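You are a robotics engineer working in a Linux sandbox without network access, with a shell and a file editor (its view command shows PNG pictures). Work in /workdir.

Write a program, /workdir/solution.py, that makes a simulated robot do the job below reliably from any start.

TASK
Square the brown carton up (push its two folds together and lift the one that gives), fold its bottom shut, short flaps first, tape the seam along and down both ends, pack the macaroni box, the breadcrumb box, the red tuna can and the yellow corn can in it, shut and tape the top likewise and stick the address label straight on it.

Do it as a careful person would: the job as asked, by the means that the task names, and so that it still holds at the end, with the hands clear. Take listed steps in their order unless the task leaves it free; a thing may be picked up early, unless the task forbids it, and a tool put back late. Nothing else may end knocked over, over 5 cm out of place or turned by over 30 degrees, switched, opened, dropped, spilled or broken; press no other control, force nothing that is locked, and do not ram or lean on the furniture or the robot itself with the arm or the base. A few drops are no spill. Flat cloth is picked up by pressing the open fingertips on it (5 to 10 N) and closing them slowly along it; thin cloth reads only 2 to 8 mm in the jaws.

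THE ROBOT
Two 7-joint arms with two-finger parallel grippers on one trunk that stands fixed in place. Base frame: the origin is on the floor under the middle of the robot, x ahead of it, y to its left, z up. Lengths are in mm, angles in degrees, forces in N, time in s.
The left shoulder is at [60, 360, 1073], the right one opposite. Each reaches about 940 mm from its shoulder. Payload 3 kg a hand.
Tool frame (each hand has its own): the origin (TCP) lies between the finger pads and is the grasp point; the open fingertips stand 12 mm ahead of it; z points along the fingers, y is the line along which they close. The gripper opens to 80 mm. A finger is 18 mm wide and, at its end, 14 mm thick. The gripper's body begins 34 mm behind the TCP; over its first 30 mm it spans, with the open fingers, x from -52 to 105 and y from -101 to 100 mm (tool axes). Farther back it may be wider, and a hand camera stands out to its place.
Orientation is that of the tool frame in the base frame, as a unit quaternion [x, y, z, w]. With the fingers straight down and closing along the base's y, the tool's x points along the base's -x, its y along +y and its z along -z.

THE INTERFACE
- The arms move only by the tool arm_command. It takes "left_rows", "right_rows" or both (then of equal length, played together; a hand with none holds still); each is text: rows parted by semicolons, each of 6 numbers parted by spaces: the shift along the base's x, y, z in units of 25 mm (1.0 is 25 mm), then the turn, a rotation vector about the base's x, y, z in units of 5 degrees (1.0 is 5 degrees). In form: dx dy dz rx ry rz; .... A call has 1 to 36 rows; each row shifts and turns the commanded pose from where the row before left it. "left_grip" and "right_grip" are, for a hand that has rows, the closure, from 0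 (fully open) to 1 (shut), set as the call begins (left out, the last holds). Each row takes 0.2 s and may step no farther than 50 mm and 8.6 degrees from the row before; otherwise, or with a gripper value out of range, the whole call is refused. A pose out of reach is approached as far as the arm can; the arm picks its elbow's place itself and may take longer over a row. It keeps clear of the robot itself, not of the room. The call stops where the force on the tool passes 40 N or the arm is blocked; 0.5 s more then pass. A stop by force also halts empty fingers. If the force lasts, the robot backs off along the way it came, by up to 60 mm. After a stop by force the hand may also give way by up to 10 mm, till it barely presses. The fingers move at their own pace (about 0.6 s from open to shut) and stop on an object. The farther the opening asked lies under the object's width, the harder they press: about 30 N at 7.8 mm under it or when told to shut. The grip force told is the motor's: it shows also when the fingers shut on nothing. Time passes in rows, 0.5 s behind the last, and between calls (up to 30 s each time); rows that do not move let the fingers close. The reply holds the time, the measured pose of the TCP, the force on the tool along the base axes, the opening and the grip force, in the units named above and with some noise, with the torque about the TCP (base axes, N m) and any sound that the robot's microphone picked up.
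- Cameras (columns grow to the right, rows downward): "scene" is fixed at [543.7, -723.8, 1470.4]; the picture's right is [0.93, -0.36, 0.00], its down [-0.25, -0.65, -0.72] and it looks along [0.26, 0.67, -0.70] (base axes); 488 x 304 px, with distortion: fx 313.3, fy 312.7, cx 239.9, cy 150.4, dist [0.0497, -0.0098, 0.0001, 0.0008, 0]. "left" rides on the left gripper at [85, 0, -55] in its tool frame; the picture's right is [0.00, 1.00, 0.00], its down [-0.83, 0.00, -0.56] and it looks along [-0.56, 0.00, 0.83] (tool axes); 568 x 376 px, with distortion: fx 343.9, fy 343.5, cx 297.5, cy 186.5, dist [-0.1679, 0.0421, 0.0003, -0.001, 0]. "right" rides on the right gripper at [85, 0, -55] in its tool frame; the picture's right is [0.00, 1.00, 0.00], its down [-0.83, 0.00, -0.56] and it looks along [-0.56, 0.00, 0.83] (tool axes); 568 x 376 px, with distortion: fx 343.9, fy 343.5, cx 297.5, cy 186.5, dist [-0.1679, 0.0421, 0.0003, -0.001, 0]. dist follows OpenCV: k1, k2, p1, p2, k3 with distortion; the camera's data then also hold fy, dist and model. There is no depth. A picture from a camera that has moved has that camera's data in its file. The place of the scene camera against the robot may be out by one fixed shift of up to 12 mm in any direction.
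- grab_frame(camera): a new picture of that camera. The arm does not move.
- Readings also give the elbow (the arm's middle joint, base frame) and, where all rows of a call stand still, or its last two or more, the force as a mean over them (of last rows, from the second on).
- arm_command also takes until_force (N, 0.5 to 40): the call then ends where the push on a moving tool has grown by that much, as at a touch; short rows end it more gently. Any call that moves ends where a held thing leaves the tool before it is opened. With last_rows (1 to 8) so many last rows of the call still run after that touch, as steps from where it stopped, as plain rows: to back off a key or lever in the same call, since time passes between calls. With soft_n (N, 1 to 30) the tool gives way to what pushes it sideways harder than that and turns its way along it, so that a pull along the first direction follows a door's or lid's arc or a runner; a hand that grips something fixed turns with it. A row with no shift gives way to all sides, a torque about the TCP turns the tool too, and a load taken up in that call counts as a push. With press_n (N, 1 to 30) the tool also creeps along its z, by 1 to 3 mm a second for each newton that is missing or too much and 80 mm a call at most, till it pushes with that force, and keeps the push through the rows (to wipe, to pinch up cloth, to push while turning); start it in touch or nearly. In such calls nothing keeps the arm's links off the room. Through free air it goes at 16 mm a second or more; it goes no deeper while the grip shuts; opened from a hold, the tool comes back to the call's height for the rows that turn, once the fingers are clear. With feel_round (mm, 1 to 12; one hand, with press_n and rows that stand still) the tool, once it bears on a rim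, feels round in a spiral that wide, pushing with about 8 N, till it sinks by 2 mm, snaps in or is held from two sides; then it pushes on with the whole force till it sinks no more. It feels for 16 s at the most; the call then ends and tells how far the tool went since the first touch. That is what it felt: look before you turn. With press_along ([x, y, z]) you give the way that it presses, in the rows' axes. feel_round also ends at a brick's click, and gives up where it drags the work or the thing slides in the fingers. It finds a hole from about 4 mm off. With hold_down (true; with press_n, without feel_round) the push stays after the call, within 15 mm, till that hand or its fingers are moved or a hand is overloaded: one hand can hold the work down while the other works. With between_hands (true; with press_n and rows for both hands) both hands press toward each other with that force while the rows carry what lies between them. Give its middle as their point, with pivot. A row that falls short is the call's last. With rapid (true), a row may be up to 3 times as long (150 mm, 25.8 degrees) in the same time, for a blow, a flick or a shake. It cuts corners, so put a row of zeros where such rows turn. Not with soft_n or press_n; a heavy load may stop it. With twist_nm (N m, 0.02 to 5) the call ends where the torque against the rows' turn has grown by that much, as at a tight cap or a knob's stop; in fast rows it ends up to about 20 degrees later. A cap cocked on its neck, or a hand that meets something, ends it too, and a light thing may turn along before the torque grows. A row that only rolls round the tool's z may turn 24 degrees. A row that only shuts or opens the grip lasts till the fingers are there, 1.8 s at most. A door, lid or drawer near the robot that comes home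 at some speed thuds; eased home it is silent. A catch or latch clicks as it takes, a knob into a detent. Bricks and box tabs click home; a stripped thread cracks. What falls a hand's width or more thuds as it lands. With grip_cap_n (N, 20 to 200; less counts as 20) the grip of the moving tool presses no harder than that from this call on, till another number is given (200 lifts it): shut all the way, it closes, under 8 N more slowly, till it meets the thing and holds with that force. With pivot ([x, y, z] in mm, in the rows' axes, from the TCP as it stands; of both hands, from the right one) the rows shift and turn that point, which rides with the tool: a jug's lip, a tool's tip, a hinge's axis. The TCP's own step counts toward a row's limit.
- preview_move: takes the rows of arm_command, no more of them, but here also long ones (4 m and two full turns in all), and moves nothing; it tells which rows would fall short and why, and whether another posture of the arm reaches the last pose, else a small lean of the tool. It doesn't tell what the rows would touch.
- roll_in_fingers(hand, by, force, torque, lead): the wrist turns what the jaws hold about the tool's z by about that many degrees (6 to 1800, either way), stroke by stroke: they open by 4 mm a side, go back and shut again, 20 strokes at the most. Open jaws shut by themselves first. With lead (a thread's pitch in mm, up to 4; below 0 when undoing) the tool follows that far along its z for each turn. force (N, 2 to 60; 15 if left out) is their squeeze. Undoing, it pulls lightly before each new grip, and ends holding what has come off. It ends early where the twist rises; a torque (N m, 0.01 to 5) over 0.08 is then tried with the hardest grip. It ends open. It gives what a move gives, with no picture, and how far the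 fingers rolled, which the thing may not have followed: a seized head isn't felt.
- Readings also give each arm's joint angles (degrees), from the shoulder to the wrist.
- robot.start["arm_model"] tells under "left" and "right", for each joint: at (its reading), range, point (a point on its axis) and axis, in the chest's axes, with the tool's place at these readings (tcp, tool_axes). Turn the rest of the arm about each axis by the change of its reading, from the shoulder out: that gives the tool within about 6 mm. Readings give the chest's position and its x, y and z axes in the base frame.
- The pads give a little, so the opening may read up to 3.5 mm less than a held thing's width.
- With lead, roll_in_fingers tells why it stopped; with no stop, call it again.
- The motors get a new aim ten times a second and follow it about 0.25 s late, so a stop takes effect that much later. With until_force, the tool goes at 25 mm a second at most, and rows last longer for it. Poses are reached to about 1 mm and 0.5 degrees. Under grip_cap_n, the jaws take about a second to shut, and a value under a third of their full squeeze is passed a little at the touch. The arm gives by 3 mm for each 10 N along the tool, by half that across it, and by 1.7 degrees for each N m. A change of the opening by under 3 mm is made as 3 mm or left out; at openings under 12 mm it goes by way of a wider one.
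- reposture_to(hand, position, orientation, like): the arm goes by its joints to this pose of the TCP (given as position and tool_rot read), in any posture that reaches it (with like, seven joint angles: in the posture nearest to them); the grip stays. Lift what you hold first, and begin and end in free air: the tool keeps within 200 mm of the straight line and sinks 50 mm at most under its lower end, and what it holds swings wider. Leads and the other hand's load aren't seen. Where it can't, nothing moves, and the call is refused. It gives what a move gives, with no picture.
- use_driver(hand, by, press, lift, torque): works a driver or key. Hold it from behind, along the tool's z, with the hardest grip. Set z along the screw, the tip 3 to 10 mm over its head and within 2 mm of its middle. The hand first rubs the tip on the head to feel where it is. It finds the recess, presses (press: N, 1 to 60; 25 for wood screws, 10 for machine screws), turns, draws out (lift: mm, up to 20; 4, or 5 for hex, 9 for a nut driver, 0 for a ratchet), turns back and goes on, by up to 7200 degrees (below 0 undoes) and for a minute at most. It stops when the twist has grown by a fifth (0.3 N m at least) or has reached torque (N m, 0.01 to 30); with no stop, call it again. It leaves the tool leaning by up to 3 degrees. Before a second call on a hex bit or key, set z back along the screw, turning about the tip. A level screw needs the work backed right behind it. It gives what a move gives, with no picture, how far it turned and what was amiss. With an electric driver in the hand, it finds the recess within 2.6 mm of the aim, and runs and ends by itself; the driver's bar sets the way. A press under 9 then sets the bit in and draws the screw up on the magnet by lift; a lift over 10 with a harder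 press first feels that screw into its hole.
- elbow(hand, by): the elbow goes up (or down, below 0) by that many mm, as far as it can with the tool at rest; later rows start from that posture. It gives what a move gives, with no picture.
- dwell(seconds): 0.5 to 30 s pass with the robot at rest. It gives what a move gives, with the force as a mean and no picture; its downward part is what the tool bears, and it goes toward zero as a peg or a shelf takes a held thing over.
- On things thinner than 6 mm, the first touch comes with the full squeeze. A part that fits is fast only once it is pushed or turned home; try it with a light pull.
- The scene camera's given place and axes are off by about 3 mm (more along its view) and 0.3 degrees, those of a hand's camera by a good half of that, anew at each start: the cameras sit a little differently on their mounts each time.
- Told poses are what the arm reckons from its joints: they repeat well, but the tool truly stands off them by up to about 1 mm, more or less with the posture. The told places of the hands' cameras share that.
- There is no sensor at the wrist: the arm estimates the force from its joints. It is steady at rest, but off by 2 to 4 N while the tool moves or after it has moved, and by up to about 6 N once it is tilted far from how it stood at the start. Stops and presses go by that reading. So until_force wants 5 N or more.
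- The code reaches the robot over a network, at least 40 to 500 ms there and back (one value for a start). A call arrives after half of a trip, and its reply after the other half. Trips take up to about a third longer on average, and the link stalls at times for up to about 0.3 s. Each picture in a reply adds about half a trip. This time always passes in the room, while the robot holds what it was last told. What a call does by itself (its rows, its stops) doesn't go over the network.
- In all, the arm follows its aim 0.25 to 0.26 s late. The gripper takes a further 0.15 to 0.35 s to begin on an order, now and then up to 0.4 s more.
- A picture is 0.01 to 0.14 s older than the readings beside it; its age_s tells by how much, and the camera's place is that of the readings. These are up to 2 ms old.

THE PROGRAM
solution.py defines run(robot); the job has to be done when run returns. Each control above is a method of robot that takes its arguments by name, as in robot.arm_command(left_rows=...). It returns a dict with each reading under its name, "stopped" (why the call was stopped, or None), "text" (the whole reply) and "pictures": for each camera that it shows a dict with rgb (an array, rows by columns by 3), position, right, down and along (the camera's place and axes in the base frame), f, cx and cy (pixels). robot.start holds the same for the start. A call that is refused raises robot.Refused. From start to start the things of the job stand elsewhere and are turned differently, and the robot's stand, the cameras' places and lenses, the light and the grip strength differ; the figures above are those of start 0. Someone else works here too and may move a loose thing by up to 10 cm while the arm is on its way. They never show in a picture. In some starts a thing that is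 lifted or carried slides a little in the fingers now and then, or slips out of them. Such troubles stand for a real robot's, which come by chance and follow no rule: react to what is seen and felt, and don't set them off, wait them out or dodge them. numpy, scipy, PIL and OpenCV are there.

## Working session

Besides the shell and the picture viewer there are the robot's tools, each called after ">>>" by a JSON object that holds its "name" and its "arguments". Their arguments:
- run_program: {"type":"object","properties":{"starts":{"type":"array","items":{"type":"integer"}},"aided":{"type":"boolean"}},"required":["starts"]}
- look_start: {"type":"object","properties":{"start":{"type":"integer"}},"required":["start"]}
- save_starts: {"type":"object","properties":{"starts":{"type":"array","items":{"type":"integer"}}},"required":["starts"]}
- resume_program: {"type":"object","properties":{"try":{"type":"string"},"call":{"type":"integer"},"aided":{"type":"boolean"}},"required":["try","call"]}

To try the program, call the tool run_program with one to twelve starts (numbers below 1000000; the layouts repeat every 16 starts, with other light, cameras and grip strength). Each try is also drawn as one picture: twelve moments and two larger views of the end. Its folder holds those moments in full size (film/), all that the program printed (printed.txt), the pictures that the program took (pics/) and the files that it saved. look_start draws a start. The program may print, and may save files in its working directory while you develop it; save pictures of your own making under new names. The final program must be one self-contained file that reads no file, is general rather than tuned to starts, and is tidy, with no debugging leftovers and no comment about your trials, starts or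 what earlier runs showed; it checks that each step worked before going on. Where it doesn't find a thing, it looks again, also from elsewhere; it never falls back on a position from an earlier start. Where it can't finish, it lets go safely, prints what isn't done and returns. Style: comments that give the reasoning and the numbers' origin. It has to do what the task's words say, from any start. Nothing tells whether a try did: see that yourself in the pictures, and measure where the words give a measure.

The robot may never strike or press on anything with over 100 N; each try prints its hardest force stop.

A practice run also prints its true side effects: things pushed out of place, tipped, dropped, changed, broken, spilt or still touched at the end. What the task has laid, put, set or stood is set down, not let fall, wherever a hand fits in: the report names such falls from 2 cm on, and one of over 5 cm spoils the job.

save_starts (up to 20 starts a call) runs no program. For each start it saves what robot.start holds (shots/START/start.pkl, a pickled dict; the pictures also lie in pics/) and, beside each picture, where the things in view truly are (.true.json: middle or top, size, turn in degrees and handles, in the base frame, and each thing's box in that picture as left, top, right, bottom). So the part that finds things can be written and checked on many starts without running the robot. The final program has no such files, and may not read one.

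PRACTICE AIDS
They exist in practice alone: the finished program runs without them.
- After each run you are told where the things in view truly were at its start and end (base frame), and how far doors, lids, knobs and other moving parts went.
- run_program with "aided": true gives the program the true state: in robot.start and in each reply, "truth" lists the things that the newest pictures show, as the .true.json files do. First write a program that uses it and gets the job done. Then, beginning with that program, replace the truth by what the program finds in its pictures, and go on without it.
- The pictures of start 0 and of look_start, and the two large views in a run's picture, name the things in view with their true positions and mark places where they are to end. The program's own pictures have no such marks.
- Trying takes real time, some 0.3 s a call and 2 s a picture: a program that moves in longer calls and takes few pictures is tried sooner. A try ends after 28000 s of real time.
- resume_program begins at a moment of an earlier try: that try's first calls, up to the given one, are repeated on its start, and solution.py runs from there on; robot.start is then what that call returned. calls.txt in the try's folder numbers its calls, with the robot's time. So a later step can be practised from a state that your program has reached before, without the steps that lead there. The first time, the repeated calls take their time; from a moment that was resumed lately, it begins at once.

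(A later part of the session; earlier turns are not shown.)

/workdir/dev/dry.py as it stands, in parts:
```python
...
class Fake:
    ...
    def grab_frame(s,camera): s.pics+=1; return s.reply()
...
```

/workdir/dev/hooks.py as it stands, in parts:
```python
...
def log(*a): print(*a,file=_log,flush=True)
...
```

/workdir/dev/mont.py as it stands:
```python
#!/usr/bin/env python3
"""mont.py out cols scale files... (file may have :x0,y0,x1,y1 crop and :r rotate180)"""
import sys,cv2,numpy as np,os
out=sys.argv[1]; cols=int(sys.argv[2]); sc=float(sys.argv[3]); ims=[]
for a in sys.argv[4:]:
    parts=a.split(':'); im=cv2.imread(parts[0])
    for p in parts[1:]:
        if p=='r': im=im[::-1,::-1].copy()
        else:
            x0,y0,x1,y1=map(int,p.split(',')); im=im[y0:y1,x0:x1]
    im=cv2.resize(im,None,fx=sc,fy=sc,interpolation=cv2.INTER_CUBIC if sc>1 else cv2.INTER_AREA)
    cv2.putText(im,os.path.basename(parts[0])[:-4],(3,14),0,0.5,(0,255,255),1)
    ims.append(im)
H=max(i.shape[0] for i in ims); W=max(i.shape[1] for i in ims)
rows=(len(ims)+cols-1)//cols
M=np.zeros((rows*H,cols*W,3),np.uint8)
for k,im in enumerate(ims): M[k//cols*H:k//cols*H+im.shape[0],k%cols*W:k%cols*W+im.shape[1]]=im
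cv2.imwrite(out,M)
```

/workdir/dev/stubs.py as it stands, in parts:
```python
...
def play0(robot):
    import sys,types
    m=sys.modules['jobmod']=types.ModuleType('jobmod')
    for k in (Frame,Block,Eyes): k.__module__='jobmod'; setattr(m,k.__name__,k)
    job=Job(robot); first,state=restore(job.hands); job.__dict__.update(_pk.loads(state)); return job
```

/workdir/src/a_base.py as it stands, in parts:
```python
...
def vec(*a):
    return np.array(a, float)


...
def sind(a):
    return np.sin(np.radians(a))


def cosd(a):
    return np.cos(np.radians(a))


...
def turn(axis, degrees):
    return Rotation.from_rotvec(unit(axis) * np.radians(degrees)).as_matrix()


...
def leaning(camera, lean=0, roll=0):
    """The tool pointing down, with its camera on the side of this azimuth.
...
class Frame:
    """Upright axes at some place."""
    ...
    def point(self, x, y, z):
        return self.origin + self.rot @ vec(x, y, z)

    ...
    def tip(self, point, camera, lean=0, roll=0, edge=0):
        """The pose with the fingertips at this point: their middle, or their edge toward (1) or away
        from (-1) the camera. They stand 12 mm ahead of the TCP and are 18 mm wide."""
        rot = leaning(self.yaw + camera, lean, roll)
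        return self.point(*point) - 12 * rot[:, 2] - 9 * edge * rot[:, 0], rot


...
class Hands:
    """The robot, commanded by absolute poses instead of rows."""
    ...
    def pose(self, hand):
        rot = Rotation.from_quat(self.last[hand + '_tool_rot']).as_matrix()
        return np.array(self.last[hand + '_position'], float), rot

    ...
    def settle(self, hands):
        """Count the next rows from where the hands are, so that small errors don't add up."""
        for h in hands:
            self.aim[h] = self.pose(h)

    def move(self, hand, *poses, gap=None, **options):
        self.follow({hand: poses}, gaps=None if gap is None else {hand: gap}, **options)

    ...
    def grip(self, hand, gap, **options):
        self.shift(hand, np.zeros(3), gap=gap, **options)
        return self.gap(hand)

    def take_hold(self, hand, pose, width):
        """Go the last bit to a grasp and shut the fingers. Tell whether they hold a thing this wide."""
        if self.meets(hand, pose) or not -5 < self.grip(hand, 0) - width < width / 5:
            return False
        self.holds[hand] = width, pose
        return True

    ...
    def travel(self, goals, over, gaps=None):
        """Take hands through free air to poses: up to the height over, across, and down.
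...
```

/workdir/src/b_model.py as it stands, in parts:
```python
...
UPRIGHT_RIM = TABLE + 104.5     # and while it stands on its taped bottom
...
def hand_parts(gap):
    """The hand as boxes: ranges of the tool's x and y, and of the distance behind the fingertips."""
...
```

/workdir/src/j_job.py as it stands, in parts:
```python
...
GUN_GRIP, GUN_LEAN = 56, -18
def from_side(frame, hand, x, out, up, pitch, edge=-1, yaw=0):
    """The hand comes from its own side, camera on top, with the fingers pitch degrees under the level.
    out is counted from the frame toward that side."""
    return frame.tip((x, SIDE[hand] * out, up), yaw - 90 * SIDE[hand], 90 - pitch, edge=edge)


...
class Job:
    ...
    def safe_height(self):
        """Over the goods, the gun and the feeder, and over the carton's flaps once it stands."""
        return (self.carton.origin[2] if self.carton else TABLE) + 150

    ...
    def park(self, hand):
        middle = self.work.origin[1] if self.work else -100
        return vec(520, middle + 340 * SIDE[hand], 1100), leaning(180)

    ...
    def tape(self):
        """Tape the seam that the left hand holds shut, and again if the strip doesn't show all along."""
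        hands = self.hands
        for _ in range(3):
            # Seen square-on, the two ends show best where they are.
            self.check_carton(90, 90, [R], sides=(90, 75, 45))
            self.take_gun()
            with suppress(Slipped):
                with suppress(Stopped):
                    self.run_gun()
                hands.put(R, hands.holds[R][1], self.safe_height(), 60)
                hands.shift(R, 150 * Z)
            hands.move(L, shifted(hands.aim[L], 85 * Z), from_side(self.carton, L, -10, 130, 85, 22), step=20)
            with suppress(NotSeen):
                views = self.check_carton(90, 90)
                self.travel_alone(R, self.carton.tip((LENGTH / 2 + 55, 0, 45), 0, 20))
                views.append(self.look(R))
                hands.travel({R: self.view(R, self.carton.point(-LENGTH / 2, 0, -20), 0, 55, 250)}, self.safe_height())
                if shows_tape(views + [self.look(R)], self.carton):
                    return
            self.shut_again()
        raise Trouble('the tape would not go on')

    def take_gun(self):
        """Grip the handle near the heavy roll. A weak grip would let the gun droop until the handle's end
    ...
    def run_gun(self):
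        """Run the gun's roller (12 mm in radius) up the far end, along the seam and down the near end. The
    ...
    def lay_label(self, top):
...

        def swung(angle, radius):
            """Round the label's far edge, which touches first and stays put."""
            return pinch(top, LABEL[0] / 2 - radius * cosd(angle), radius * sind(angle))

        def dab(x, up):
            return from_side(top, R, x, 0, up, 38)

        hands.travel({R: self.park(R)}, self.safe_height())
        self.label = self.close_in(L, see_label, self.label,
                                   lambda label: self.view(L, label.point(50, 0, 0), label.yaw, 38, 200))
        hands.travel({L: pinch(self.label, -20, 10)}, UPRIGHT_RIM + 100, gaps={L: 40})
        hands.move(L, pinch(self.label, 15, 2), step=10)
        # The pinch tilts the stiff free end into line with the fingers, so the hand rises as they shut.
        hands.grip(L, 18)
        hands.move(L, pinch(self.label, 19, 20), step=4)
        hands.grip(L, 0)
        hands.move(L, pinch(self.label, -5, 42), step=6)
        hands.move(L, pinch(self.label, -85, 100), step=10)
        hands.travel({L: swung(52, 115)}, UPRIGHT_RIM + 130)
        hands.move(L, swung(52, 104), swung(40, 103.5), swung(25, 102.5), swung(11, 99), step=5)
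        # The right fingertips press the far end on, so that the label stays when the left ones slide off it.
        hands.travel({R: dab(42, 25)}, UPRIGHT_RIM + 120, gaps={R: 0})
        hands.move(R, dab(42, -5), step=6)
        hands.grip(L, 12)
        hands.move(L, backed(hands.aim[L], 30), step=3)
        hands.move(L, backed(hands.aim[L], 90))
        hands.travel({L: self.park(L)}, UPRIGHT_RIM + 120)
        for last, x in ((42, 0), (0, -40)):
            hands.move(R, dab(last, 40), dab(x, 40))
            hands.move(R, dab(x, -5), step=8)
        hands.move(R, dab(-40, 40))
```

View /tmp/m.png

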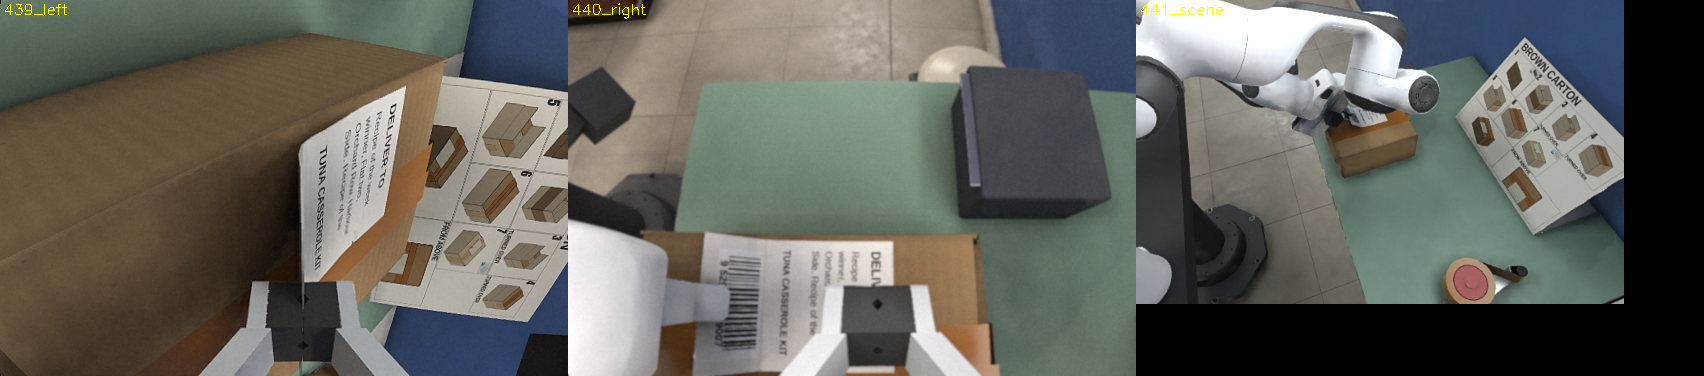

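```bash
cd /workdir && cat > /tmp/c.py <<'E'
exec(open('dev/vis.py').read())
from scipy.spatial import cKDTree
top=Frame((701,-140,858))
def dense(pose,gap):
    g=[np.meshgrid(*(np.linspace(a,b,2+int((b-a)/3)) for a,b in part)) for part in hand_parts(gap)]
    x,y,d=np.hstack([np.reshape(k,(3,-1)) for k in g]); return np.column_stack([x,y,12-d])@pose[1].T+pose[0]
Lp=top.tip((57-99*cosd(11),0,99*sind(11)),90,0,-48); T=cKDTree(dense(Lp,0))
for out in (0,12,22,28):
    print(out,[int(T.query(dense(from_side(top,R,42,out,up,38),0))[0].min()) for up in (140,120,100,80,60,25,-5)])
E
python3 /tmp/c.py; for r in 054_start21 054_start10; do echo $r; grep -A70 'STEP 6' runs/$r/log.txt | grep -E '^#|SEE' | sed 's/ T [-0-9. ]* g/ g/; s/ q [-0-9 ]*/ /; s/\.[0-9] / /g' | cut -c1-150 | head -24; done
```

```text
0 [12, 1, 0, 0, 0, 0, 6]
12 [21, 9, 3, 3, 3, 3, 12]
22 [29, 17, 13, 13, 13, 13, 18]
28 [34, 22, 19, 19, 19, 15, 20]
054_start21
#125 t319 r look_at_c:899 e1.4/0 674 -382 1187 F 0 -0 -0 g79 
#126 pic right
SEE carton  [ 669 -180  927. ] y3 [97 90.  82 79  2.5] q0.96/0.99/175 ERR [ 0 -0  0. ] 0.0
#127 t324 r close_in:869 e1.5/0 709 -616 880 F -0 -0 1 g79 
#128 pic right
SEE gun  [ 654 -630  779. ] y9 [35.9] q0.95/1.00/194 ERR [-3 -0  0. ] -0.4
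#129 t326 r take_gun:1422 e0.5/0 708 -621 819 F 1 -0 -0 g60 
#130 t328 r take_gun:1424 e0.5/0 709 -621 778 F 0 -0 -0 g60 
#131 t329 r take_gun:1424 e0.2/0 709 -621 778 F 0 0 2 g22 
#132 t331 r take_gun:1425 e1.2/0 708 -621 928 F -0 -0 -4 g22 
#133 t337 r run_gun:1444 e0.3/0 831 -171 1155 F 0 0 -4 g22 
#134 t338 r run_gun:1445 e0.5/0 830 -172 1067 F 0 0 -5 g22 
#135 t340 r run_gun:1449 e2.2/1 810 -174 1067 F 4 1 -3 g25 heard: rip
#136 t346 r run_gun:1450 e2.0/1 741 -176 1124 F 3 1 3 g26 heard: rip, rip
#137 t348 l run_gun:1454 e0.7/0 656 -118 959 F 0 -0 1 g79 heard: snap
#138 t350 l run_gun:1456 e8.8/0 656 -118 940 F 0 1 18 g79 
#139 t356 r run_gun:1457 e1.1/0 463 -191 1087 F -2 -0 3 g23 heard: rip, rip, rip
#140 t364 r run_gun:1460 e0.9/0 379 -195 946 F -0 1 2 g28 heard: rip
#141 t368 r run_gun:1463 e1.4/1 434 -192 1207 F 0 0 -4 g22 heard: rip, rip
#142 t373 r tape:1399 e1.6/0 708 -620 805 F 0 -1 -4 g22 heard: snap
#143 t375 r tape:1399 e1.4/0 710 -622 778 F -0 -1 0 g21 
#144 t377 r tape:1399 e1.4/0 709 -621 777 F -0 -1 1 g60 
#145 t379 r tape:1400 e1.1/0 709 -621 927 F 0 0 1 g60 
#146 t381 l tape:1401 e0.3/0 652 -43 1024 F 0 -0 1 g79 heard: thud
054_start10
#152 t348 r look_at_c:899 e0.8/0 679 -382 1188 F -1 -0 -1 g79 
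#153 t350 r reposture_to 680 -381 1188 F 0 0 -0 g79 
#154 pic right
SEE carton  [ 670 -180  927. ] y2 [77.  90.  81 81  2.8] q0.95/0.99/181 ERR [ 1 -0  0. ] 0.4
#155 t354 r close_in:869 e1.1/0 713 -569 878 F -0 0 -0 g79 
#156 pic right
SEE gun  [ 658 -579  779. ] y10 [35.4] q0.99/1.00/192 ERR [ 0 -0  0. ] -0.0
#157 t355 r take_gun:1422 e0.7/0 712 -570 818 F 0 -0 -1 g59 
#158 t358 r take_gun:1424 e0.8/0 712 -569 778 F 1 0 0 g59 
#159 t359 r take_gun:1424 e0.4/0 713 -570 778 F 0 -0 -0 g21 
#160 t361 r take_gun:1425 e59.5/0 712 -569 869 F 0 -1 -0 g0 stopped in row 4 (right hand): the held thing left the tool; the commanded pose is now the
#161 t362 r take_gun:1426 e0.4/0 712 -569 869 F 0 -1 -0 g60 
#162 t366 r close_in:869 e0.5/0 713 -569 878 F -0 0 -1 g80 
#163 pic right
SEE gun  [ 661 -593  779. ] y13 [35.3] q0.97/1.00/191 ERR [1 0 0. ] -0.5
#164 t369 r close_in:869 e0.2/0 715 -580 878 F -0 0 -2 g80 
#165 pic right
SEE gun  [ 660 -594  779. ] y13 [35.3] q0.97/1.00/192 ERR [ 0 -0  0. ] -0.4
#166 t370 r take_gun:1422 e0.8/0 715 -581 819 F -2 -0 -0 g60 
#167 t372 r take_gun:1424 e0.5/0 715 -581 778 F -0 -1 -1 g60 
#168 t374 r take_gun:1424 e0.3/0 715 -581 779 F -1 -1 0 g21 
#169 t376 r take_gun:1425 e0.5/0 715 -581 928 F -0 -0 -6 g21 
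#170 t381 r run_gun:1444 e1.3/0 831 -174 1154 F 1 1 -4 g21 
#171 t382 r run_gun:1445 e1.9/0 832 -173 1068 F 1 2 -4 g21 
```

```bash
cd /workdir && python3 - <<'E'
s=open('src/j_job.py').read()
old=s[s.index("        def dab(x, up):"):s.index("        hands.travel({R: self.park(R)}, self.safe_height())\n        self.label")]
new='''        def dab(x, up, out=0):
            return from_side(top, R, x, out, up, 38)

'''
s=s.replace(old,new)
old=s[s.index("        # The right fingertips press the far end on"):s.index("        hands.grip(L, 12)")]
new='''        # The right fingertips press the far end on, so that the label stays when the left ones slide off it.
        # 24 mm off its middle, the hands' bodies pass each other.
        hands.travel({R: dab(42, 25, 24)}, UPRIGHT_RIM + 120, gaps={R: 0})
        hands.move(R, dab(42, -5, 24), step=6)
'''
s=s.replace(old,new)
open('src/j_job.py','w').write(s)
E
grep -A170 'STEP 6' runs/054_start10/log.txt | grep -E '^#|SEE' | sed 's/ T [-0-9. ]* g/ g/; s/ q [-0-9 ]*/ /; s/\.[0-9] / /g; s/  */ /g' | cut -c1-110 | sed -n '25,$p' | grep -v 'pic \|look_at\|shut_aga\|hold_sh\|take_gun'; ls runs/054_start21/film
```

```text
#172 t385 r run_gun:1449 e1.2/0 811 -175 1067 F 3 0 -5 g21 heard: rip
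#173 t390 r run_gun:1450 e1.0/0 743 -177 1123 F 0 3 -0 g21 heard: rip, rip
#174 t393 l run_gun:1454 e3.5/0 657 -117 956 F -1 2 1 g80 
#175 t394 l run_gun:1456 e8.7/0 658 -118 940 F -2 3 21 g80 
#176 t400 r run_gun:1457 e1.4/0 463 -189 1089 F 0 1 0 g21 heard: rip, rip, rip, rip
#177 t408 r run_gun:1460 e3.0/3 380 -192 949 F 0 3 7 g27 heard: rip, rip, rip, rip
#178 t412 r run_gun:1463 e1.0/0 436 -189 1208 F 0 1 -5 g22 heard: rip, snap
#179 t420 r tape:1399 e2.3/0 716 -582 805 F -0 -0 -5 g21 
#180 t422 r tape:1399 e0.9/0 714 -580 779 F -1 0 -2 g21 
#181 t424 r tape:1399 e1.0/0 714 -580 779 F 0 -0 1 g59 
#182 t426 r tape:1400 e1.9/0 714 -580 927 F 0 -1 -1 g59 
#183 t428 l tape:1401 e3.5/0 654 -43 1021 F -1 3 2 g80 
SEE carton [ 636 -182 927. ] y3 [81 84 79 92 2. ] q0.96/0.99/428 ERR [ 0 -0 0. ] -0.3
#187 t439 r travel_al:923 e0.4/0 797 -171 983 F 0 -0 -0 g79 
#187 t439 l travel_al:923 e1.6/0 518 164 1100 F -1 1 1 g80 
#189 t446 r tape:1406 e0.8/0 421 -189 1029 F 0 -0 0 g79 
SEE carton [ 636 -181 927. ] y4 [78 90. 81 83 2. ] q0.93/0.99/175 ERR [ 0 -0 0. ] 0.3
#199 t478 r close_in:869 e0.4/0 715 -581 879 F -0 -1 -2 g80 
SEE gun [ 661 -593 779. ] y13 [35.3] q0.96/1.00/192 ERR [ 0 -0 0. ] -0.5
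#205 t491 r run_gun:1444 e1.1/0 798 -169 1154 F 1 2 -4 g21 
#206 t492 r run_gun:1445 e0.5/0 797 -169 1067 F -1 2 -5 g21 
#207 t494 r run_gun:1449 e5.2/9 780 -170 1068 F 2 2 -0 g0 stopped in row 4 (right hand): the held thing left t
#208 t497 l tape:1401 e4.1/1 614 -48 1024 F -1 2 1 g62 left hand out of reach, approached as far as the arm ca
#210 t508 l reposture_to 498 -40 1189 F -1 0 2 g80 
SEE carton [ 636 -181 927. ] y3 [82 85 79 90. 2.2] q0.89/0.99/409 ERR [ 1 -0 0. ] -0.2
#213 t513 r travel_al:923 e1.4/0 797 -169 984 F -0 1 -1 g80 
#213 t513 l travel_al:923 e0.8/0 519 164 1099 F -0 0 1 g80 
#215 t519 r tape:1406 e1.8/0 420 -190 1029 F 0 -1 -0 g80 
SEE carton [ 636 -181 927. ] y4 [76. 90. 82 84 2.3] q0.93/0.99/177 ERR [ 0 -0 0. ] 0.5
#225 t552 r close_in:869 e1.1/0 716 -581 879 F 1 -0 -1 g80 
SEE gun NOT did not see the tape gun
#227 t555 r from_abov:856 e0.8/0 589 -379 1129 F -0 -1 -0 g80 
SEE gun NOT did not see the tape gun
#229 t557 r from_abov:856 e0.9/0 500 -519 1129 F 1 -0 -0 g80 
SEE gun NOT did not see the tape gun
#231 t559 r from_abov:856 e0.5/0 650 -429 1130 F -0 -0 -1 g80 
SEE gun [ 987 -169 779. ] y19 [36.5] q0.85/0.87/46 
#233 t562 r close_in:869 e350.1/10 823 -305 1106 F 0 -0 -0 g80 right hand out of reach, approached as far as t
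00_0s.png
01_23s.png
02_44s.png
03_79s.png
04_100s.png
05_135s.png
06_165s.png
07_213s.png
08_261s.png
09_324s.png
10_387s.png
11_444s.png
```

```bash
cd /workdir && python3 - <<'E'
import re,glob
for f in sorted(glob.glob('runs/04[68]*/log.txt')+glob.glob('runs/054*/log.txt')):
    t=open(f).read()
    for st in ('STEP 6','STEP 14'):
        if st+' ' not in t: continue
        seg=t[t.index(st+' '):]; seg=seg[:seg.index('MARK')] if 'MARK' in seg else seg
        P=re.findall(r'SEE carton +\[ *([-\d.]+) +([-\d.]+)',seg)
        H=[(l.split('heard:')[1].replace('rip','r').replace('snap','S').replace(', ','').strip()[:8] if 'heard' in l else '-') for l in seg.split('\n') if 'run_gun' in l or ' tape:' in l]
        near=[l.split() for l in seg.split('\n') if 'run_gun' in l and ' r ' in l and 340<float(l.split()[5])<420 and float(l.split()[7])<1000]
        print(f[5:16],st[5:],[round(float(p[0])) for p in P[:2]],' '.join(H[2:12]),[' '.join(n[9:12]+n[16:17]) for n in near[:1]])
E
python3 dev/mont.py /tmp/m.png 2 1 runs/054_start21/film/10_387s.png runs/054_start21/film/09_324s.png
```

```text
046_start18 6 [674, 679] - - r rrr - - rrrrr - S - ['-9.7 0.4 0.1 g22.0']
046_start18 14 [692, 696] - - r rrr - - rrrr - S - ['-11.2 0.4 -0.9 g22.0']
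046_start19 6 [671, 675] - - r rrr - - rrrrr - S - ['-9.5 1.3 -2.6 g21.9']
046_start19 14 [656, 658] - - r rrr - - rrrr - S - ['-13.0 -0.6 -0.2 g22.0']
046_start21 6 [670, 672] - - r r r - rrrr - S - ['-4.2 -0.8 -2.9 g23.2']
046_start21 14 [652, 652] - - - rr - - rrrr r S - ['-5.7 0.2 -3.7 g23.9']
048_start16 6 [673, 674] r rrr - - rrrrr rr S - - - ['-8.2 -0.6 -7.3 g22.3']
048_start16 14 [698, 699] r rrrr - - rrrr rrSr S - - - ['-8.6 -0.5 -7.0 g22.3']
048_start21 6 [668, 668] - []
048_start22 6 [670, 669] r rrr - - rrrr rrr S - - - ['-4.7 1.4 -1.4 g24.3']
048_start22 14 [656, 654] r rrr - - rrrr rrSr S - - - ['-4.4 0.7 -2.7 g24.3']
054_start1/ 6 [674, 625] r rr - - rrrr rr rS - - - ['-1.2 0.9 4.9 g27.6']
054_start1/ 14 [702, 702] r rrrr - - rrrr rrSr S - - - ['-6.1 0.2 -4.4 g23.2']
054_start10 6 [671, 637] r rr - - rrrr rrrr rS - - - ['0.7 3.2 7.7 g27.1']
054_start13 6 [669, 670] r rrr - - rrrrr rr S - - - ['-8.6 -2.5 2.9 g22.4']
054_start13 14 [695, 694] r rrrr - - rrrr rrSr S - - - ['-11.0 -3.8 2.7 g22.6']
054_start14 6 [676, 677] r rrr - - rrrr rrr S - - - ['-7.3 -1.5 -4.5 g23.3']
054_start14 14 [701, 701] r rrrr - - rrrr rrSr S - - - ['-8.1 -2.1 -3.3 g22.9']
054_start21 6 [670] r rr S - rrr r rr S - - ['-0.6 1.0 2.8 g28.8']
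054_start4/ 6 [672, 671] r rrr - - rrrr rrr S - - - ['-8.3 0.6 -4.5 g24.4']
054_start4/ 14 [697, 695] r rrr - - rrrr rrSr S - - - ['-7.1 0.3 -2.6 g24.0']
054_start8/ 6 [671, 672] r rrr - - rrrrr rr S - - - ['-5.9 -0.4 -4.0 g22.3']
054_start8/ 14 [657, 657] r rrrr - - rrrr rrSr S - - - ['-5.3 -0.8 -3.2 g22.3']
054_start9/ 6 [673, 673] r rrr - - rrrrr rr S - - - ['-2.7 0.6 -4.4 g23.0']
054_start9/ 14 [696, 695] r rrrr - - rrrr rrSr S - - - ['-4.5 0.1 -3.7 g23.0']
```

```bash
cd /workdir && for r in 054_start1 054_start10 054_start21 054_start4 054_start9 048_start22; do echo $r $(grep -o 'right_grasp_force[^,]*' runs/$r/*.txt | head -1); grep -A60 'STEP 6' runs/$r/log.txt | grep -E 'SEE gun|r run_gun' | head -9 | sed 's/ q [-0-9 ]*/ /; s/  */ /g; s/heard.*//; s/^#[0-9]* t[0-9]* r run_gun:[0-9]*//; s/SEE gun.*ERR/gun/' | cut -c1-110 | grep -v '115[0-9]\.\|120[0-9]\.'; done
```

```text
054_start1
gun [1.2 1.3 0. ] -0.1
gun [0. 3.2 0. ] 0.0
gun [-0.5 1.4 0. ] 0.4
 e1.4/0.4 834.0 -169.4 1067.9 F 0.0 2.0 -4.5 T 0.34 -0.22 0.07 g21.9 
 e0.8/1.0 812.5 -170.3 1067.1 F 3.4 2.1 -3.8 T 0.28 -0.81 0.01 g22.0 
 e2.0/1.3 746.0 -173.2 1123.6 F 6.5 2.1 -1.9 T 0.51 -0.75 0.14 g21.9 
 e2.7/0.7 464.1 -182.8 1089.5 F 0.0 0.5 -1.0 T 0.34 -0.63 -0.11 g21.9 
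 e3.7/2.5 380.5 -185.4 949.1 F -1.2 0.9 4.9 T 0.41 -1.67 0.07 g27.6 
054_start10
gun [ 0.4 -0.7 0. ] -0.0
gun [1.3 0.4 0. ] -0.5
gun [ 0.8 -0.2 0. ] -0.4
 e1.9/0.5 832.2 -173.9 1068.8 F 1.2 2.4 -4.5 T 0.04 -0.02 0.40 g21.9 
 e1.2/0.8 811.0 -175.1 1067.0 F 3.4 0.6 -5.6 T 0.35 -0.73 0.50 g21.9 
 e1.0/0.4 743.3 -177.4 1123.1 F 0.9 3.7 -0.6 T 0.28 -0.34 0.26 g21.9 
 e1.4/0.7 463.1 -189.7 1089.5 F 0.4 1.9 0.2 T 0.37 -0.46 0.32 g21.9 
 e3.0/3.6 380.0 -192.5 949.7 F 0.7 3.2 7.7 T 0.50 -2.18 0.54 g27.1 
054_start21
gun [-3.9 -0.6 0. ] -0.4
 e0.5/0.4 830.8 -172.2 1067.3 F 0.3 0.5 -5.4 T -0.25 0.23 0.24 g22.0 
 e2.2/1.5 810.6 -174.4 1067.2 F 4.8 1.1 -3.4 T -0.43 -0.57 0.23 g25.1 
 e2.0/1.4 741.8 -176.5 1124.2 F 3.5 1.7 3.0 T -0.29 -0.49 0.40 g26.0 
 e1.1/0.3 463.1 -191.6 1087.3 F -2.7 -0.1 3.0 T -0.39 -0.22 0.20 g23.9 
 e0.9/0.5 379.4 -195.0 946.5 F -0.6 1.0 2.8 T -0.25 -0.77 0.60 g28.8 
054_start4
gun [-0.8 -1.1 0. ] -0.2
 e0.3/0.2 832.8 -184.6 1067.2 F -3.6 -0.9 -3.1 T -0.09 -0.10 -0.18 g22.0 
 e1.4/1.7 811.6 -186.8 1067.7 F 1.9 -0.4 -4.8 T 0.34 -0.87 0.00 g24.8 
 e5.3/0.8 743.6 -190.7 1127.5 F -0.2 0.2 7.5 T 0.49 -0.22 0.22 g22.0 
 e1.2/0.7 465.8 -210.0 1088.4 F -2.3 -0.9 1.4 T 0.24 -0.37 -0.04 g22.4 
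 e1.9/0.8 380.5 -216.4 945.8 F -8.3 0.6 -4.5 T 0.16 0.61 -0.04 g24.4 
054_start9
gun [-1. 0.2 0. ] -0.3
 e0.7/0.2 835.1 -169.3 1067.5 F 0.9 -1.9 -5.1 T 0.09 -0.30 -0.07 g21.8 
 e2.8/2.3 815.3 -171.1 1067.1 F 6.9 0.1 -5.8 T 0.07 -1.42 -0.05 g24.6 
 e4.4/0.3 745.7 -172.6 1126.6 F 5.0 -0.2 5.2 T 0.21 -0.35 0.25 g21.8 
 e1.5/0.4 464.8 -182.0 1088.2 F 1.7 0.1 -1.8 T 0.08 -0.54 0.03 g22.6 
 e3.9/0.8 379.7 -185.7 945.6 F -2.7 0.6 -4.4 T 0.08 -0.02 0.15 g23.0 
048_start22
gun [-1. -0.5 0. ] -0.3
 e0.7/0.2 831.3 -128.3 1066.6 F -0.9 0.3 -3.8 T -0.19 0.26 0.16 g22.0 
 e1.6/1.5 811.0 -130.4 1067.0 F 2.6 -0.3 -4.2 T -0.11 -0.65 0.04 g25.1 
 e5.1/0.9 742.0 -132.3 1127.3 F 1.0 0.4 8.8 T 0.31 -0.14 0.24 g22.0 
 e0.4/0.5 463.4 -142.6 1088.3 F 0.7 0.0 1.0 T 0.11 -0.33 0.28 g22.4 
 e2.1/0.7 378.4 -145.0 946.2 F -4.7 1.4 -1.4 T -0.31 0.73 0.20 g24.3 
```

```bash
cd /workdir && grep -A40 'STEP 6' runs/054_start1/log.txt | grep -E 'take_gun' | sed 's/ q [-0-9 ]*/ /; s/ T [-0-9. ]* g/ g/' | cut -c1-120; cat > dev/j4.py <<'E'
def gunlog(hands,tag=''):
    r=hands.robot.grab_frame(camera='scene'); p,rot=hands.pose(R); T={t['name']:t for t in r['truth']}
    g=T.get('red tape gun'); c=T.get('brown carton back wall')
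    if g:
        rot=rot@turn(Y,-GUN_LEAN); h=rot.T@(np.array(g['handles'][0])-p); m=rot.T@(np.array(g['centre'])-p)
        log('   GUN',tag,'handle',h,'axis',np.degrees(np.arctan2([(m-h)[1],(m-h)[2]],-(m-h)[0])),'carton',c and c['centre'])
_f2=Hands.follow
def _f3(s,ways,**k):
    try: return _f2(s,ways,**k)
    finally:
        if R in ways and R in s.holds: gunlog(s)
def run(robot):
    self=play0(robot); hands=self.hands; hands.settle((R,)); Hands.follow=_f3
    hands.holds[R]=22,None
    self.carton=Frame((670.6,-180.4,927),2.6)
    gunlog(hands); robot.grab_frame(camera=R)
    self.run_gun()
E
dev/b j4.py 54_10 s6; grep 'SEE carton' runs/054_start10/log.txt | sed -n 1,12p | grep -n ' 670'
```

```text
#154 t372 r take_gun:1422 e0.4/0.6 714.1 -667.8 819.3 F 1.4 -0.8 0.8 g59.9 
#155 t374 r take_gun:1424 e0.4/0.5 714.5 -667.8 778.7 F 0.5 -0.4 0.5 g59.9 
#156 t376 r take_gun:1424 e0.6/0.6 713.8 -667.9 779.2 F -1.3 0.0 4.2 g21.9 
#157 t378 r take_gun:1425 e51.8/0.5 715.1 -667.7 877.2 F -0.8 0.1 -0.3 g0.0 stopped in row 4 (right hand): the held thin
#158 t379 r take_gun:1426 e0.4/0.0 714.8 -667.5 877.4 F -0.8 0.1 -0.2 g59.9 
#163 t388 r take_gun:1422 e1.1/0.3 716.4 -691.0 819.1 F 0.3 -0.4 0.1 g59.9 
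#164 t391 r take_gun:1424 e1.0/0.2 716.4 -690.7 778.5 F 2.1 0.4 1.4 g59.9 
#165 t393 r take_gun:1424 e0.8/0.3 716.4 -690.6 779.3 F 2.8 0.2 -0.6 g21.9 
#166 t395 r take_gun:1425 e1.3/0.6 716.3 -691.1 928.5 F 1.0 -1.9 -4.6 g21.9 
054_start10 MARK s6 call 151 real 501
5:SEE carton  [ 670.7 -180.4  927. ] y2.4 [77.  90.  81.1 81.3  2.8] q0.95/0.99/181 ERR [ 1.2 -0.4  0. ] 0.4
```

>>> {"name": "resume_program", "arguments": {"try": "054_start10", "call": 169, "aided": true}}

```text
start 10: the program ran to its end; ended at 413 s after 18 calls; force stops 0; side effects: kit carton back bottom is still touched; kit tape gun is still touched; picture: runs/055_start10/film.png
truly, at the start (base frame, mm): brown carton middle [723.0, -175.0, 752.0], turned -90.0 degrees; macaroni box middle [918.0, -100.0, 770.0], turned -87.0 degrees; brown carton inside top [678.0, -175.0, 828.0], turned -90.0 degrees; breadcrumb box middle [916.0, -215.0, 767.0], turned -178.0 degrees; red tuna can middle [691.0, 9.0, 769.0], turned -167.0 degrees; yellow corn can middle [601.0, -8.0, 771.0], turned 174.0 degrees; address label middle [848.0, 95.0, 825.0], turned -90.0 degrees; brown carton back bottom flap middle [634.0, -325.0, 761.0], turned to 0.0 degrees (shut 90.0, open 0.0); brown carton right bottom flap middle [638.0, -360.0, 754.0], turned to -0.0 degrees (shut 90.0, open 0.0); brown carton front bottom flap middle [634.0, -175.0, 752.0], turned to 0.0 degrees (shut 90.0, open 0.0); brown carton back wall middle [723.0, -325.0, 761.0], turned to 178.0 degrees (shut 90.0, open 0.0); brown carton right wall middle [723.0, -360.0, 754.0], turned to 2.0 degrees (shut 90.0, open 0.0); brown carton left bottom flap middle [638.0, -140.0, 758.0], turned to 0.0 degrees (shut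 90.0, open 0.0); brown carton left wall middle [723.0, -140.0, 758.0], turned to 2.0 degrees (shut 90.0, open 0.0)
truly, at the end (base frame, mm): brown carton middle [637.0, -259.0, 876.0], turned 4.0 degrees; macaroni box middle [828.0, -322.0, 804.0], turned -90.0 degrees; brown carton inside top [631.0, -183.0, 921.0], turned 4.0 degrees; breadcrumb box middle [827.0, -322.0, 767.0], turned -90.0 degrees; red tuna can middle [720.0, 64.0, 769.0], turned -92.0 degrees; yellow corn can middle [586.0, 65.0, 771.0], turned 165.0 degrees; address label middle [848.0, 95.0, 825.0], turned -90.0 degrees; brown carton back bottom flap middle [629.0, -144.0, 928.0], turned to 89.4 degrees (shut 90.0, open 0.0); red tape gun middle [464.0, -190.0, 1177.0], turned -5.0 degrees; brown carton back wall middle [626.0, -106.0, 876.0], turned to 90.4 degrees (shut 90.0, open 0.0); brown carton right bottom flap middle [705.0, -177.0, 923.0], turned to 89.7 degrees (shut 90.0, open 0.0); brown carton front bottom flap middle [634.0, -221.0, 928.0], turned to 89.1 degrees (shut 90.0, open 0.0); brown carton left bottom flap middle [558.0, -189.0, 923.0], turned to 89.7 degrees (shut 90.0, open 0.0); brown carton back top flap middle [626.0, -106.0, 788.0], turned to -0.8 degrees (shut 90.0, open 0.0); brown carton left wall middle [520.0, -191.0, 876.0], turned to 89.6 degrees (shut 90.0, open 0.0); brown carton right top flap middle [743.0, -174.0, 792.0], turned to -0.0 degrees (shut 90.0, open 0.0)
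truly, parts that move: brown carton back bottom flap turns from 90 (shut) to 0 (open) degrees: 0 at the start, -61.9 to 90.3 on the way, 89.4 at the end; brown carton right bottom flap turns from 90 (shut) to 0 (open) degrees: -0 at the start, -3.1 to 128.2 on the way, 89.7 at the end; brown carton front bottom flap turns from 90 (shut) to 0 (open) degrees: 0 at the start, -63.6 to 90.3 on the way, 89.1 at the end; brown carton back wall turns from 90 (shut) to 0 (open) degrees: 178 at the start, 45 to 178 on the way, 90.4 at the end; brown carton right wall turns from 90 (shut) to 0 (open) degrees: 2 at the start, 2 to 135 on the way, 89.6 at the end; brown carton left bottom flap turns from 90 (shut) to 0 (open) degrees: 0 at the start, 0 to 122.5 on the way, 89.7 at the end; brown carton left wall turns from 90 (shut) to 0 (open) degrees: 2 at the start, 2 to 135 on the way, 89.6 at the end; brown carton back top flap turns from 90 (shut) to 0 (open) degrees: 0 at the start, -1.3 to 1.9 on the way, -0.8 at the end
```

```bash
cd /workdir && sed 's/ q [-0-9 ]*/ /; s/  */ /g; s/^#[0-9]* t[0-9]* //' runs/055_start10/log.txt | cut -c1-130; ls runs/055_start10/pics | grep png | tail -12 | tr '\n' ' '
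```

```text
 GUN handle [56.8 -0.2 0.5] axis [10.5 -0.1] carton [670.0, -104.0, 876.0]
r run_gun:1444 e0.7/0.6 832.4 -173.7 1155.0 F 1.4 3.7 -4.1 T 0.02 -0.21 0.27 g21.9 
 GUN handle [55.8 0.3 -0.2] axis [10.3 -0.5] carton [670.0, -104.0, 876.0]
r run_gun:1445 e0.6/0.4 832.2 -173.0 1067.3 F 2.3 2.1 -5.0 T 0.11 -0.16 0.39 g21.9 
 GUN handle [54.9 -0.4 -0.1] axis [10.7 -0.3] carton [670.0, -104.0, 876.0]
r run_gun:1449 e0.7/0.5 809.9 -174.8 1066.9 F 3.5 2.7 -4.9 T 0.27 -0.48 0.50 g21.9 heard: rip
 GUN handle [56.3 -0.5 0.2] axis [10.7 -0.4] carton [635.0, -104.0, 876.0]
r run_gun:1450 e1.6/0.5 741.6 -177.1 1123.3 F 3.9 2.6 1.3 T 0.05 -0.45 0.41 g21.9 heard: rip, rip
 GUN handle [55.5 0.5 0.3] axis [10.7 -0.1] carton [626.0, -104.0, 876.0]
l run_gun:1454 e8.7/0.8 658.3 -118.6 968.5 F -1.3 3.7 1.5 T 0.29 -0.31 0.09 g80.0 
l run_gun:1456 e9.9/0.8 658.1 -119.9 941.6 F -2.6 2.4 2.8 T 0.20 -0.36 0.30 g80.0 
r run_gun:1457 e1.3/1.0 463.3 -189.6 1089.6 F 3.3 1.7 0.1 T 0.47 -1.06 0.48 g21.9 heard: rip, rip, rip, rip
 GUN handle [55.7 -0.5 0. ] axis [10.8 0. ] carton [626.0, -104.0, 876.0]
r run_gun:1460 e3.8/3.1 379.5 -192.1 950.1 F 2.3 3.8 7.0 T 0.42 -2.16 0.65 g27.4 heard: rip, rip, rip
 GUN handle [ 54.1 -14.7 2.8] axis [25.3 -2.4] carton [626.0, -105.0, 876.0]
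r run_gun:1463 e2.0/0.6 434.7 -189.9 1208.5 F 1.2 3.2 -6.5 T 0.27 -0.10 0.43 g22.1 heard: rip, snap
 GUN handle [54.4 0.5 1.5] axis [10.3 -1.7] carton [626.0, -106.0, 876.0]
205_scene.png 206_right.png 208_scene.png 210_scene.png 212_scene.png 214_scene.png 218_scene.png 220_scene.png 222_scene.png 
```

```bash
cd /workdir && python3 - <<'E'
s=open('src/j_job.py').read()
old='''            self.take_gun()
            with suppress(Slipped):
'''
new='''            holding = hands.aim[L]
            self.take_gun()
            hands.move(L, holding)          # any stop on the way has ended its push
            with suppress(Slipped):
'''
assert old in s
open('src/j_job.py','w').write(s.replace(old,new))
t=open('dev/j4.py').read()
t=t[:t.index('def run(robot)')]
open('dev/j5.py','w').write(t+'''
def run(robot):
    self=play0(robot); hands=self.hands; hands.settle((R,)); Hands.follow=_f3
    gun=Frame((658.4,-579.7,779),10)
    def on_handle(gun, up, lean=0): return gun.point(40, 0, up), leaning(gun.yaw + 180, lean)
    hands.move(R, on_handle(gun, 40), gap=60)
    hands.take_hold(R, on_handle(gun, 0), 22)
    for up in (30,60,90,120,150):
        with suppress(Slipped): hands.move(R, on_handle(gun, up), step=15)
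''')
E
dev/b j5.py 54_10 s6
```

```text
054_start10 MARK s6 call 151 real 501
```

>>> {"name": "resume_program", "arguments": {"try": "054_start10", "call": 156, "aided": true}}

```text
start 10: the program ran to its end; ended at 365 s after 8 calls; force stops 0; side effects: kit carton back bottom is still touched; kit carton front bottom is still touched; picture: runs/056_start10/film.png
truly, at the start (base frame, mm): brown carton middle [723.0, -175.0, 752.0], turned -90.0 degrees; macaroni box middle [918.0, -100.0, 770.0], turned -87.0 degrees; brown carton inside top [678.0, -175.0, 828.0], turned -90.0 degrees; breadcrumb box middle [916.0, -215.0, 767.0], turned -178.0 degrees; red tuna can middle [691.0, 9.0, 769.0], turned -167.0 degrees; yellow corn can middle [601.0, -8.0, 771.0], turned 174.0 degrees; address label middle [848.0, 95.0, 825.0], turned -90.0 degrees; brown carton back bottom flap middle [634.0, -325.0, 761.0], turned to 0.0 degrees (shut 90.0, open 0.0); brown carton right bottom flap middle [638.0, -360.0, 754.0], turned to -0.0 degrees (shut 90.0, open 0.0); brown carton front bottom flap middle [634.0, -175.0, 752.0], turned to 0.0 degrees (shut 90.0, open 0.0); brown carton back wall middle [723.0, -325.0, 761.0], turned to 178.0 degrees (shut 90.0, open 0.0); brown carton right wall middle [723.0, -360.0, 754.0], turned to 2.0 degrees (shut 90.0, open 0.0); brown carton left bottom flap middle [638.0, -140.0, 758.0], turned to 0.0 degrees (shut 90.0, open 0.0); brown carton left wall middle [723.0, -140.0, 758.0], turned to 2.0 degrees (shut 90.0, open 0.0)
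truly, at the end (base frame, mm): brown carton middle [669.0, -257.0, 876.0], turned 2.0 degrees; macaroni box middle [828.0, -322.0, 804.0], turned -90.0 degrees; brown carton inside top [666.0, -180.0, 921.0], turned 2.0 degrees; breadcrumb box middle [827.0, -322.0, 767.0], turned -90.0 degrees; red tuna can middle [720.0, 64.0, 769.0], turned -92.0 degrees; yellow corn can middle [586.0, 65.0, 771.0], turned 165.0 degrees; address label middle [848.0, 95.0, 825.0], turned -90.0 degrees; brown carton left bottom flap middle [596.0, -185.0, 923.0], turned to 89.6 degrees (shut 90.0, open 0.0); brown carton left wall middle [558.0, -184.0, 876.0], turned to 87.4 degrees (shut 90.0, open 0.0); brown carton front bottom flap middle [668.0, -219.0, 929.0], turned to 87.4 degrees (shut 90.0, open 0.0); brown carton back bottom flap middle [671.0, -141.0, 929.0], turned to 87.1 degrees (shut 90.0, open 0.0); brown carton back wall middle [670.0, -103.0, 876.0], turned to 92.6 degrees (shut 90.0, open 0.0); brown carton left top flap middle [558.0, -184.0, 791.0], turned to -0.0 degrees (shut 90.0, open 0.0); red tape gun middle [745.0, -548.0, 779.0], turned 11.0 degrees; brown carton back top flap middle [670.0, -104.0, 788.0], turned to 1.6 degrees (shut 90.0, open 0.0); brown carton front top flap middle [669.0, -256.0, 788.0], turned to 1.3 degrees (shut 90.0, open 0.0)
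truly, parts that move: brown carton back bottom flap turns from 90 (shut) to 0 (open) degrees: 0 at the start, -61.9 to 90.3 on the way, 87.1 at the end; brown carton right bottom flap turns from 90 (shut) to 0 (open) degrees: -0 at the start, -3.1 to 128.2 on the way, 89.6 at the end; brown carton front bottom flap turns from 90 (shut) to 0 (open) degrees: 0 at the start, -63.6 to 90.3 on the way, 87.4 at the end; brown carton back wall turns from 90 (shut) to 0 (open) degrees: 178 at the start, 45 to 178 on the way, 92.6 at the end; brown carton right wall turns from 90 (shut) to 0 (open) degrees: 2 at the start, 2 to 135 on the way, 87.4 at the end; brown carton left bottom flap turns from 90 (shut) to 0 (open) degrees: 0 at the start, 0 to 122.5 on the way, 89.6 at the end; brown carton left wall turns from 90 (shut) to 0 (open) degrees: 2 at the start, 2 to 135 on the way, 87.4 at the end; brown carton back top flap turns from 90 (shut) to 0 (open) degrees: 0 at the start, -1.3 to 1.9 on the way, 1.6 at the end
```

```bash
cd /workdir && sed 's/ q [-0-9 ]*/ /; s/  */ /g; s/^#[0-9]* t[0-9]* //' runs/056_start10/log.txt | cut -c1-150
```

```text
r run:1796 e0.9/0.3 697.4 -571.9 818.9 F 0.1 0.2 -0.8 T 0.03 0.00 0.34 g59.6 
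r run:1797 e0.4/0.3 697.4 -572.6 778.9 F 0.1 -1.6 -1.5 T 0.22 -0.01 0.27 g59.6 
r run:1797 e0.5/0.2 697.6 -572.8 779.5 F 2.1 -0.7 1.3 T 0.19 0.22 0.27 g21.9 
r run:1799 e0.5/0.2 697.9 -572.3 808.9 F 1.3 -0.8 -1.7 T 0.01 0.03 0.15 g0.0 stopped in row 2 (right hand): the held thing left the tool; the commande
r run:1799 e0.4/0.3 697.5 -572.7 838.7 F 0.1 0.6 -1.7 T -0.05 -0.07 0.04 g0.0 
r run:1799 e0.5/0.2 697.8 -573.0 868.6 F -1.0 0.2 -0.3 T 0.03 -0.10 0.21 g0.0 
r run:1799 e0.9/0.2 698.4 -573.4 899.3 F -0.2 -1.0 -1.1 T 0.15 0.12 0.25 g0.0 
r run:1799 e0.9/0.2 697.8 -573.6 928.7 F 0.0 -1.7 -1.7 T 0.27 -0.08 0.23 g0.0 
```

```bash
cd /workdir && grep -l 'left the tool' runs/*/log.txt | tr '\n' ' '; grep -o 'red tape gun [^;]*' runs/054_start10/log.txt | tail -2; python3 dev/mont.py /tmp/m.png 2 1 runs/054_start10/film/11_*.png $(ls runs/054_start10/pics/*right.png | tail -2 | head -1)
```

```text
runs/041_start0/log.txt runs/046_start21/log.txt runs/048_start21/log.txt runs/054_start1/log.txt runs/054_start10/log.txt runs/054_start13/log.txt runs/056_start10/log.txt red tape gun [748, -555, 779] y14 t0
red tape gun [963, -164, 829] y-173 t90
```

View /tmp/m.png

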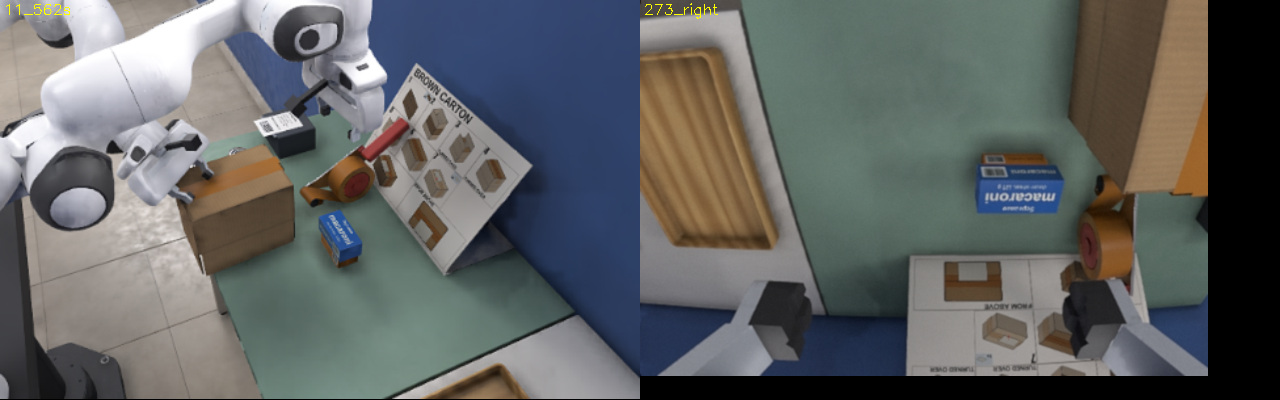

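```bash
cd /workdir && for r in 041_start0 046_start21 054_start13; do echo $r; grep -E -B5 -A1 'left the tool' runs/$r/log.txt | grep '^#' | sed 's/ q [-0-9 ]*/ /; s/ T [-0-9. ]* g/ g/; s/\.[0-9] / /g' | cut -c1-110; done
```

```text
041_start0
#49 t83 r pick:991 e1.1/0 885 -152 810 F -1 -1 1 g70 
#50 t85 r pick:992 e0.9/0 905 -152 781 F -2 0 0 g70 
#51 t87 r pick:992 e0.7/0 905 -152 781 F -1 0 -0 g53 
#52 t88 r pick:994 e1.0/0 860 -151 854 F -2 -1 -0 g0 stopped in row 5 (right hand): the held thing left the to
#53 t90 r pick:996 e0.3/0 854 -151 855 F -0 -0 -0 g70 
046_start21
#260 t637 l pick:971 e0.8/0 635 85 826 F -0 -0 0 g71 
#261 t639 l pick:972 e0.4/0 635 61 791 F -0 -0 0 g71 
#262 t641 l pick:972 e0.5/0 635 61 791 F -0 -0 0 g54 
#263 t643 l pick:974 e0.5/0 634 115 879 F 0 -1 -0 g54 
#264 t645 l pack:1514 e49.1/2 675 -92 1004 F 0 1 -1 g0 heard: thud | stopped in row 8 (left hand): the held th
#265 t648 l travel_al:917 e0.4/0 673 -136 1001 F -0 0 0 g79 
054_start13
#213 t552 r pick:977 e0.7/0 824 -321 812 F -4 -1 0 g66 
#214 t555 r pick:978 e1.4/0 825 -301 782 F -2 -3 1 g66 
#215 t557 r pick:978 e0.9/0 825 -301 783 F -1 -1 5 g48 
#216 t559 r pick:980 e0.8/0 824 -345 858 F -1 -3 1 g28 stopped in row 5 (right hand): the held thing left the 
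#217 t560 r pick:982 e0.3/0 824 -351 859 F -0 -3 1 g66 
```

```bash
cd /workdir && cat > dev/j6.py <<'E'
def gunlog(self,tag=''):
    hands=self.hands
    r=hands.robot.grab_frame(camera='scene'); p,rot=hands.pose(R); T={t['name']:t for t in r['truth']}
    g=T.get('red tape gun'); c=T.get('brown carton back wall'); l=hands.last
    rot=rot@turn(Y,-GUN_LEAN); h=np.array(g['handles'][0]); d=rot.T@(np.array(g['centre'])-h)
    a=np.degrees(np.arctan2(d[1],-d[0]))-10.5; G=rot@turn(Z,-a)
    ro=self.carton.rot.T@(h+G@vec(-236,-34,0)-self.carton.origin)
    log('G',tag,'roller',ro.round(),'pry %.0f'%a,'g%.1f'%l['right_finger_gap'],'F',np.array(l['right_contact_force']).round(),c and c['centre'][0],hands.heard.replace('heard:','')); hands.heard=''
def run(robot):
    self=play0(robot); hands=self.hands; hands.settle((R,))
    hands.holds[R]=22,None
    carton=self.carton=Frame((669.8,-180.4,927),3.0)
    def roller(x, up, tilt, twist=0):
        gun = carton.rot @ turn(Y, tilt - 90) @ leaning(90, 90)
        return (carton.point(x, 0, up) - gun @ vec(GUN_GRIP - 236, -34, 0), gun @ turn(Z, twist) @ turn(Y, GUN_LEAN))
    def roll(*stages, **options):
        for st in stages:
            hands.move(R, roller(*st), **options); gunlog(self,st)
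    hands.travel({R: roller(160, 45, 80)}, self.safe_height())
    roll((140, -42, 86), step=30)
    roll((118, -42, 86), (118, -42, 86, 9), step=5, swing=3)
    roll(*FAR, step=6, swing=3)
    hands.move(L, from_side(carton, L, -70, 0, 30, 40, yaw=40), from_side(carton, L, -50, 60, 30, 22), from_side(carton, L, -10, 55, 20, 22), gap=80)
    hands.move(L, from_side(carton, L, -10, 55, -8, 22), step=6)
    roll((-20, 11, 70), (-104, 10, 45), step=12)
    roll(*NEAR, step=6, swing=4)
    roll((-135, -45, 35), (-160, -45, 55), step=20)
FAR=(118, 3, 86, 12), (116, 16, 86, 6), (102, 15, 86), (90, 12, 84), (70, 12, 80)
NEAR=*((round(-111 - 21 * sind(a)), round(1 + 10 * cosd(a)), 45 - a / 10) for a in (20, 45, 70, 90)),(-131, -7, 35), (-119, -11, 28), (-119, -15, 10), (-119, -45, 10)
E
dev/b j6.py 54_21 s6; grep -m1 -A3 '^#126 pic' runs/054_start21/log.txt | grep SEE
```

```text
054_start21 MARK s6 call 124 real 466
SEE carton  [ 669.8 -180.4  927. ] y3.0 [97.5 90.  82.8 79.6  2.5] q0.96/0.99/175 ERR [ 0.3 -0.9  0. ] 0.0
```

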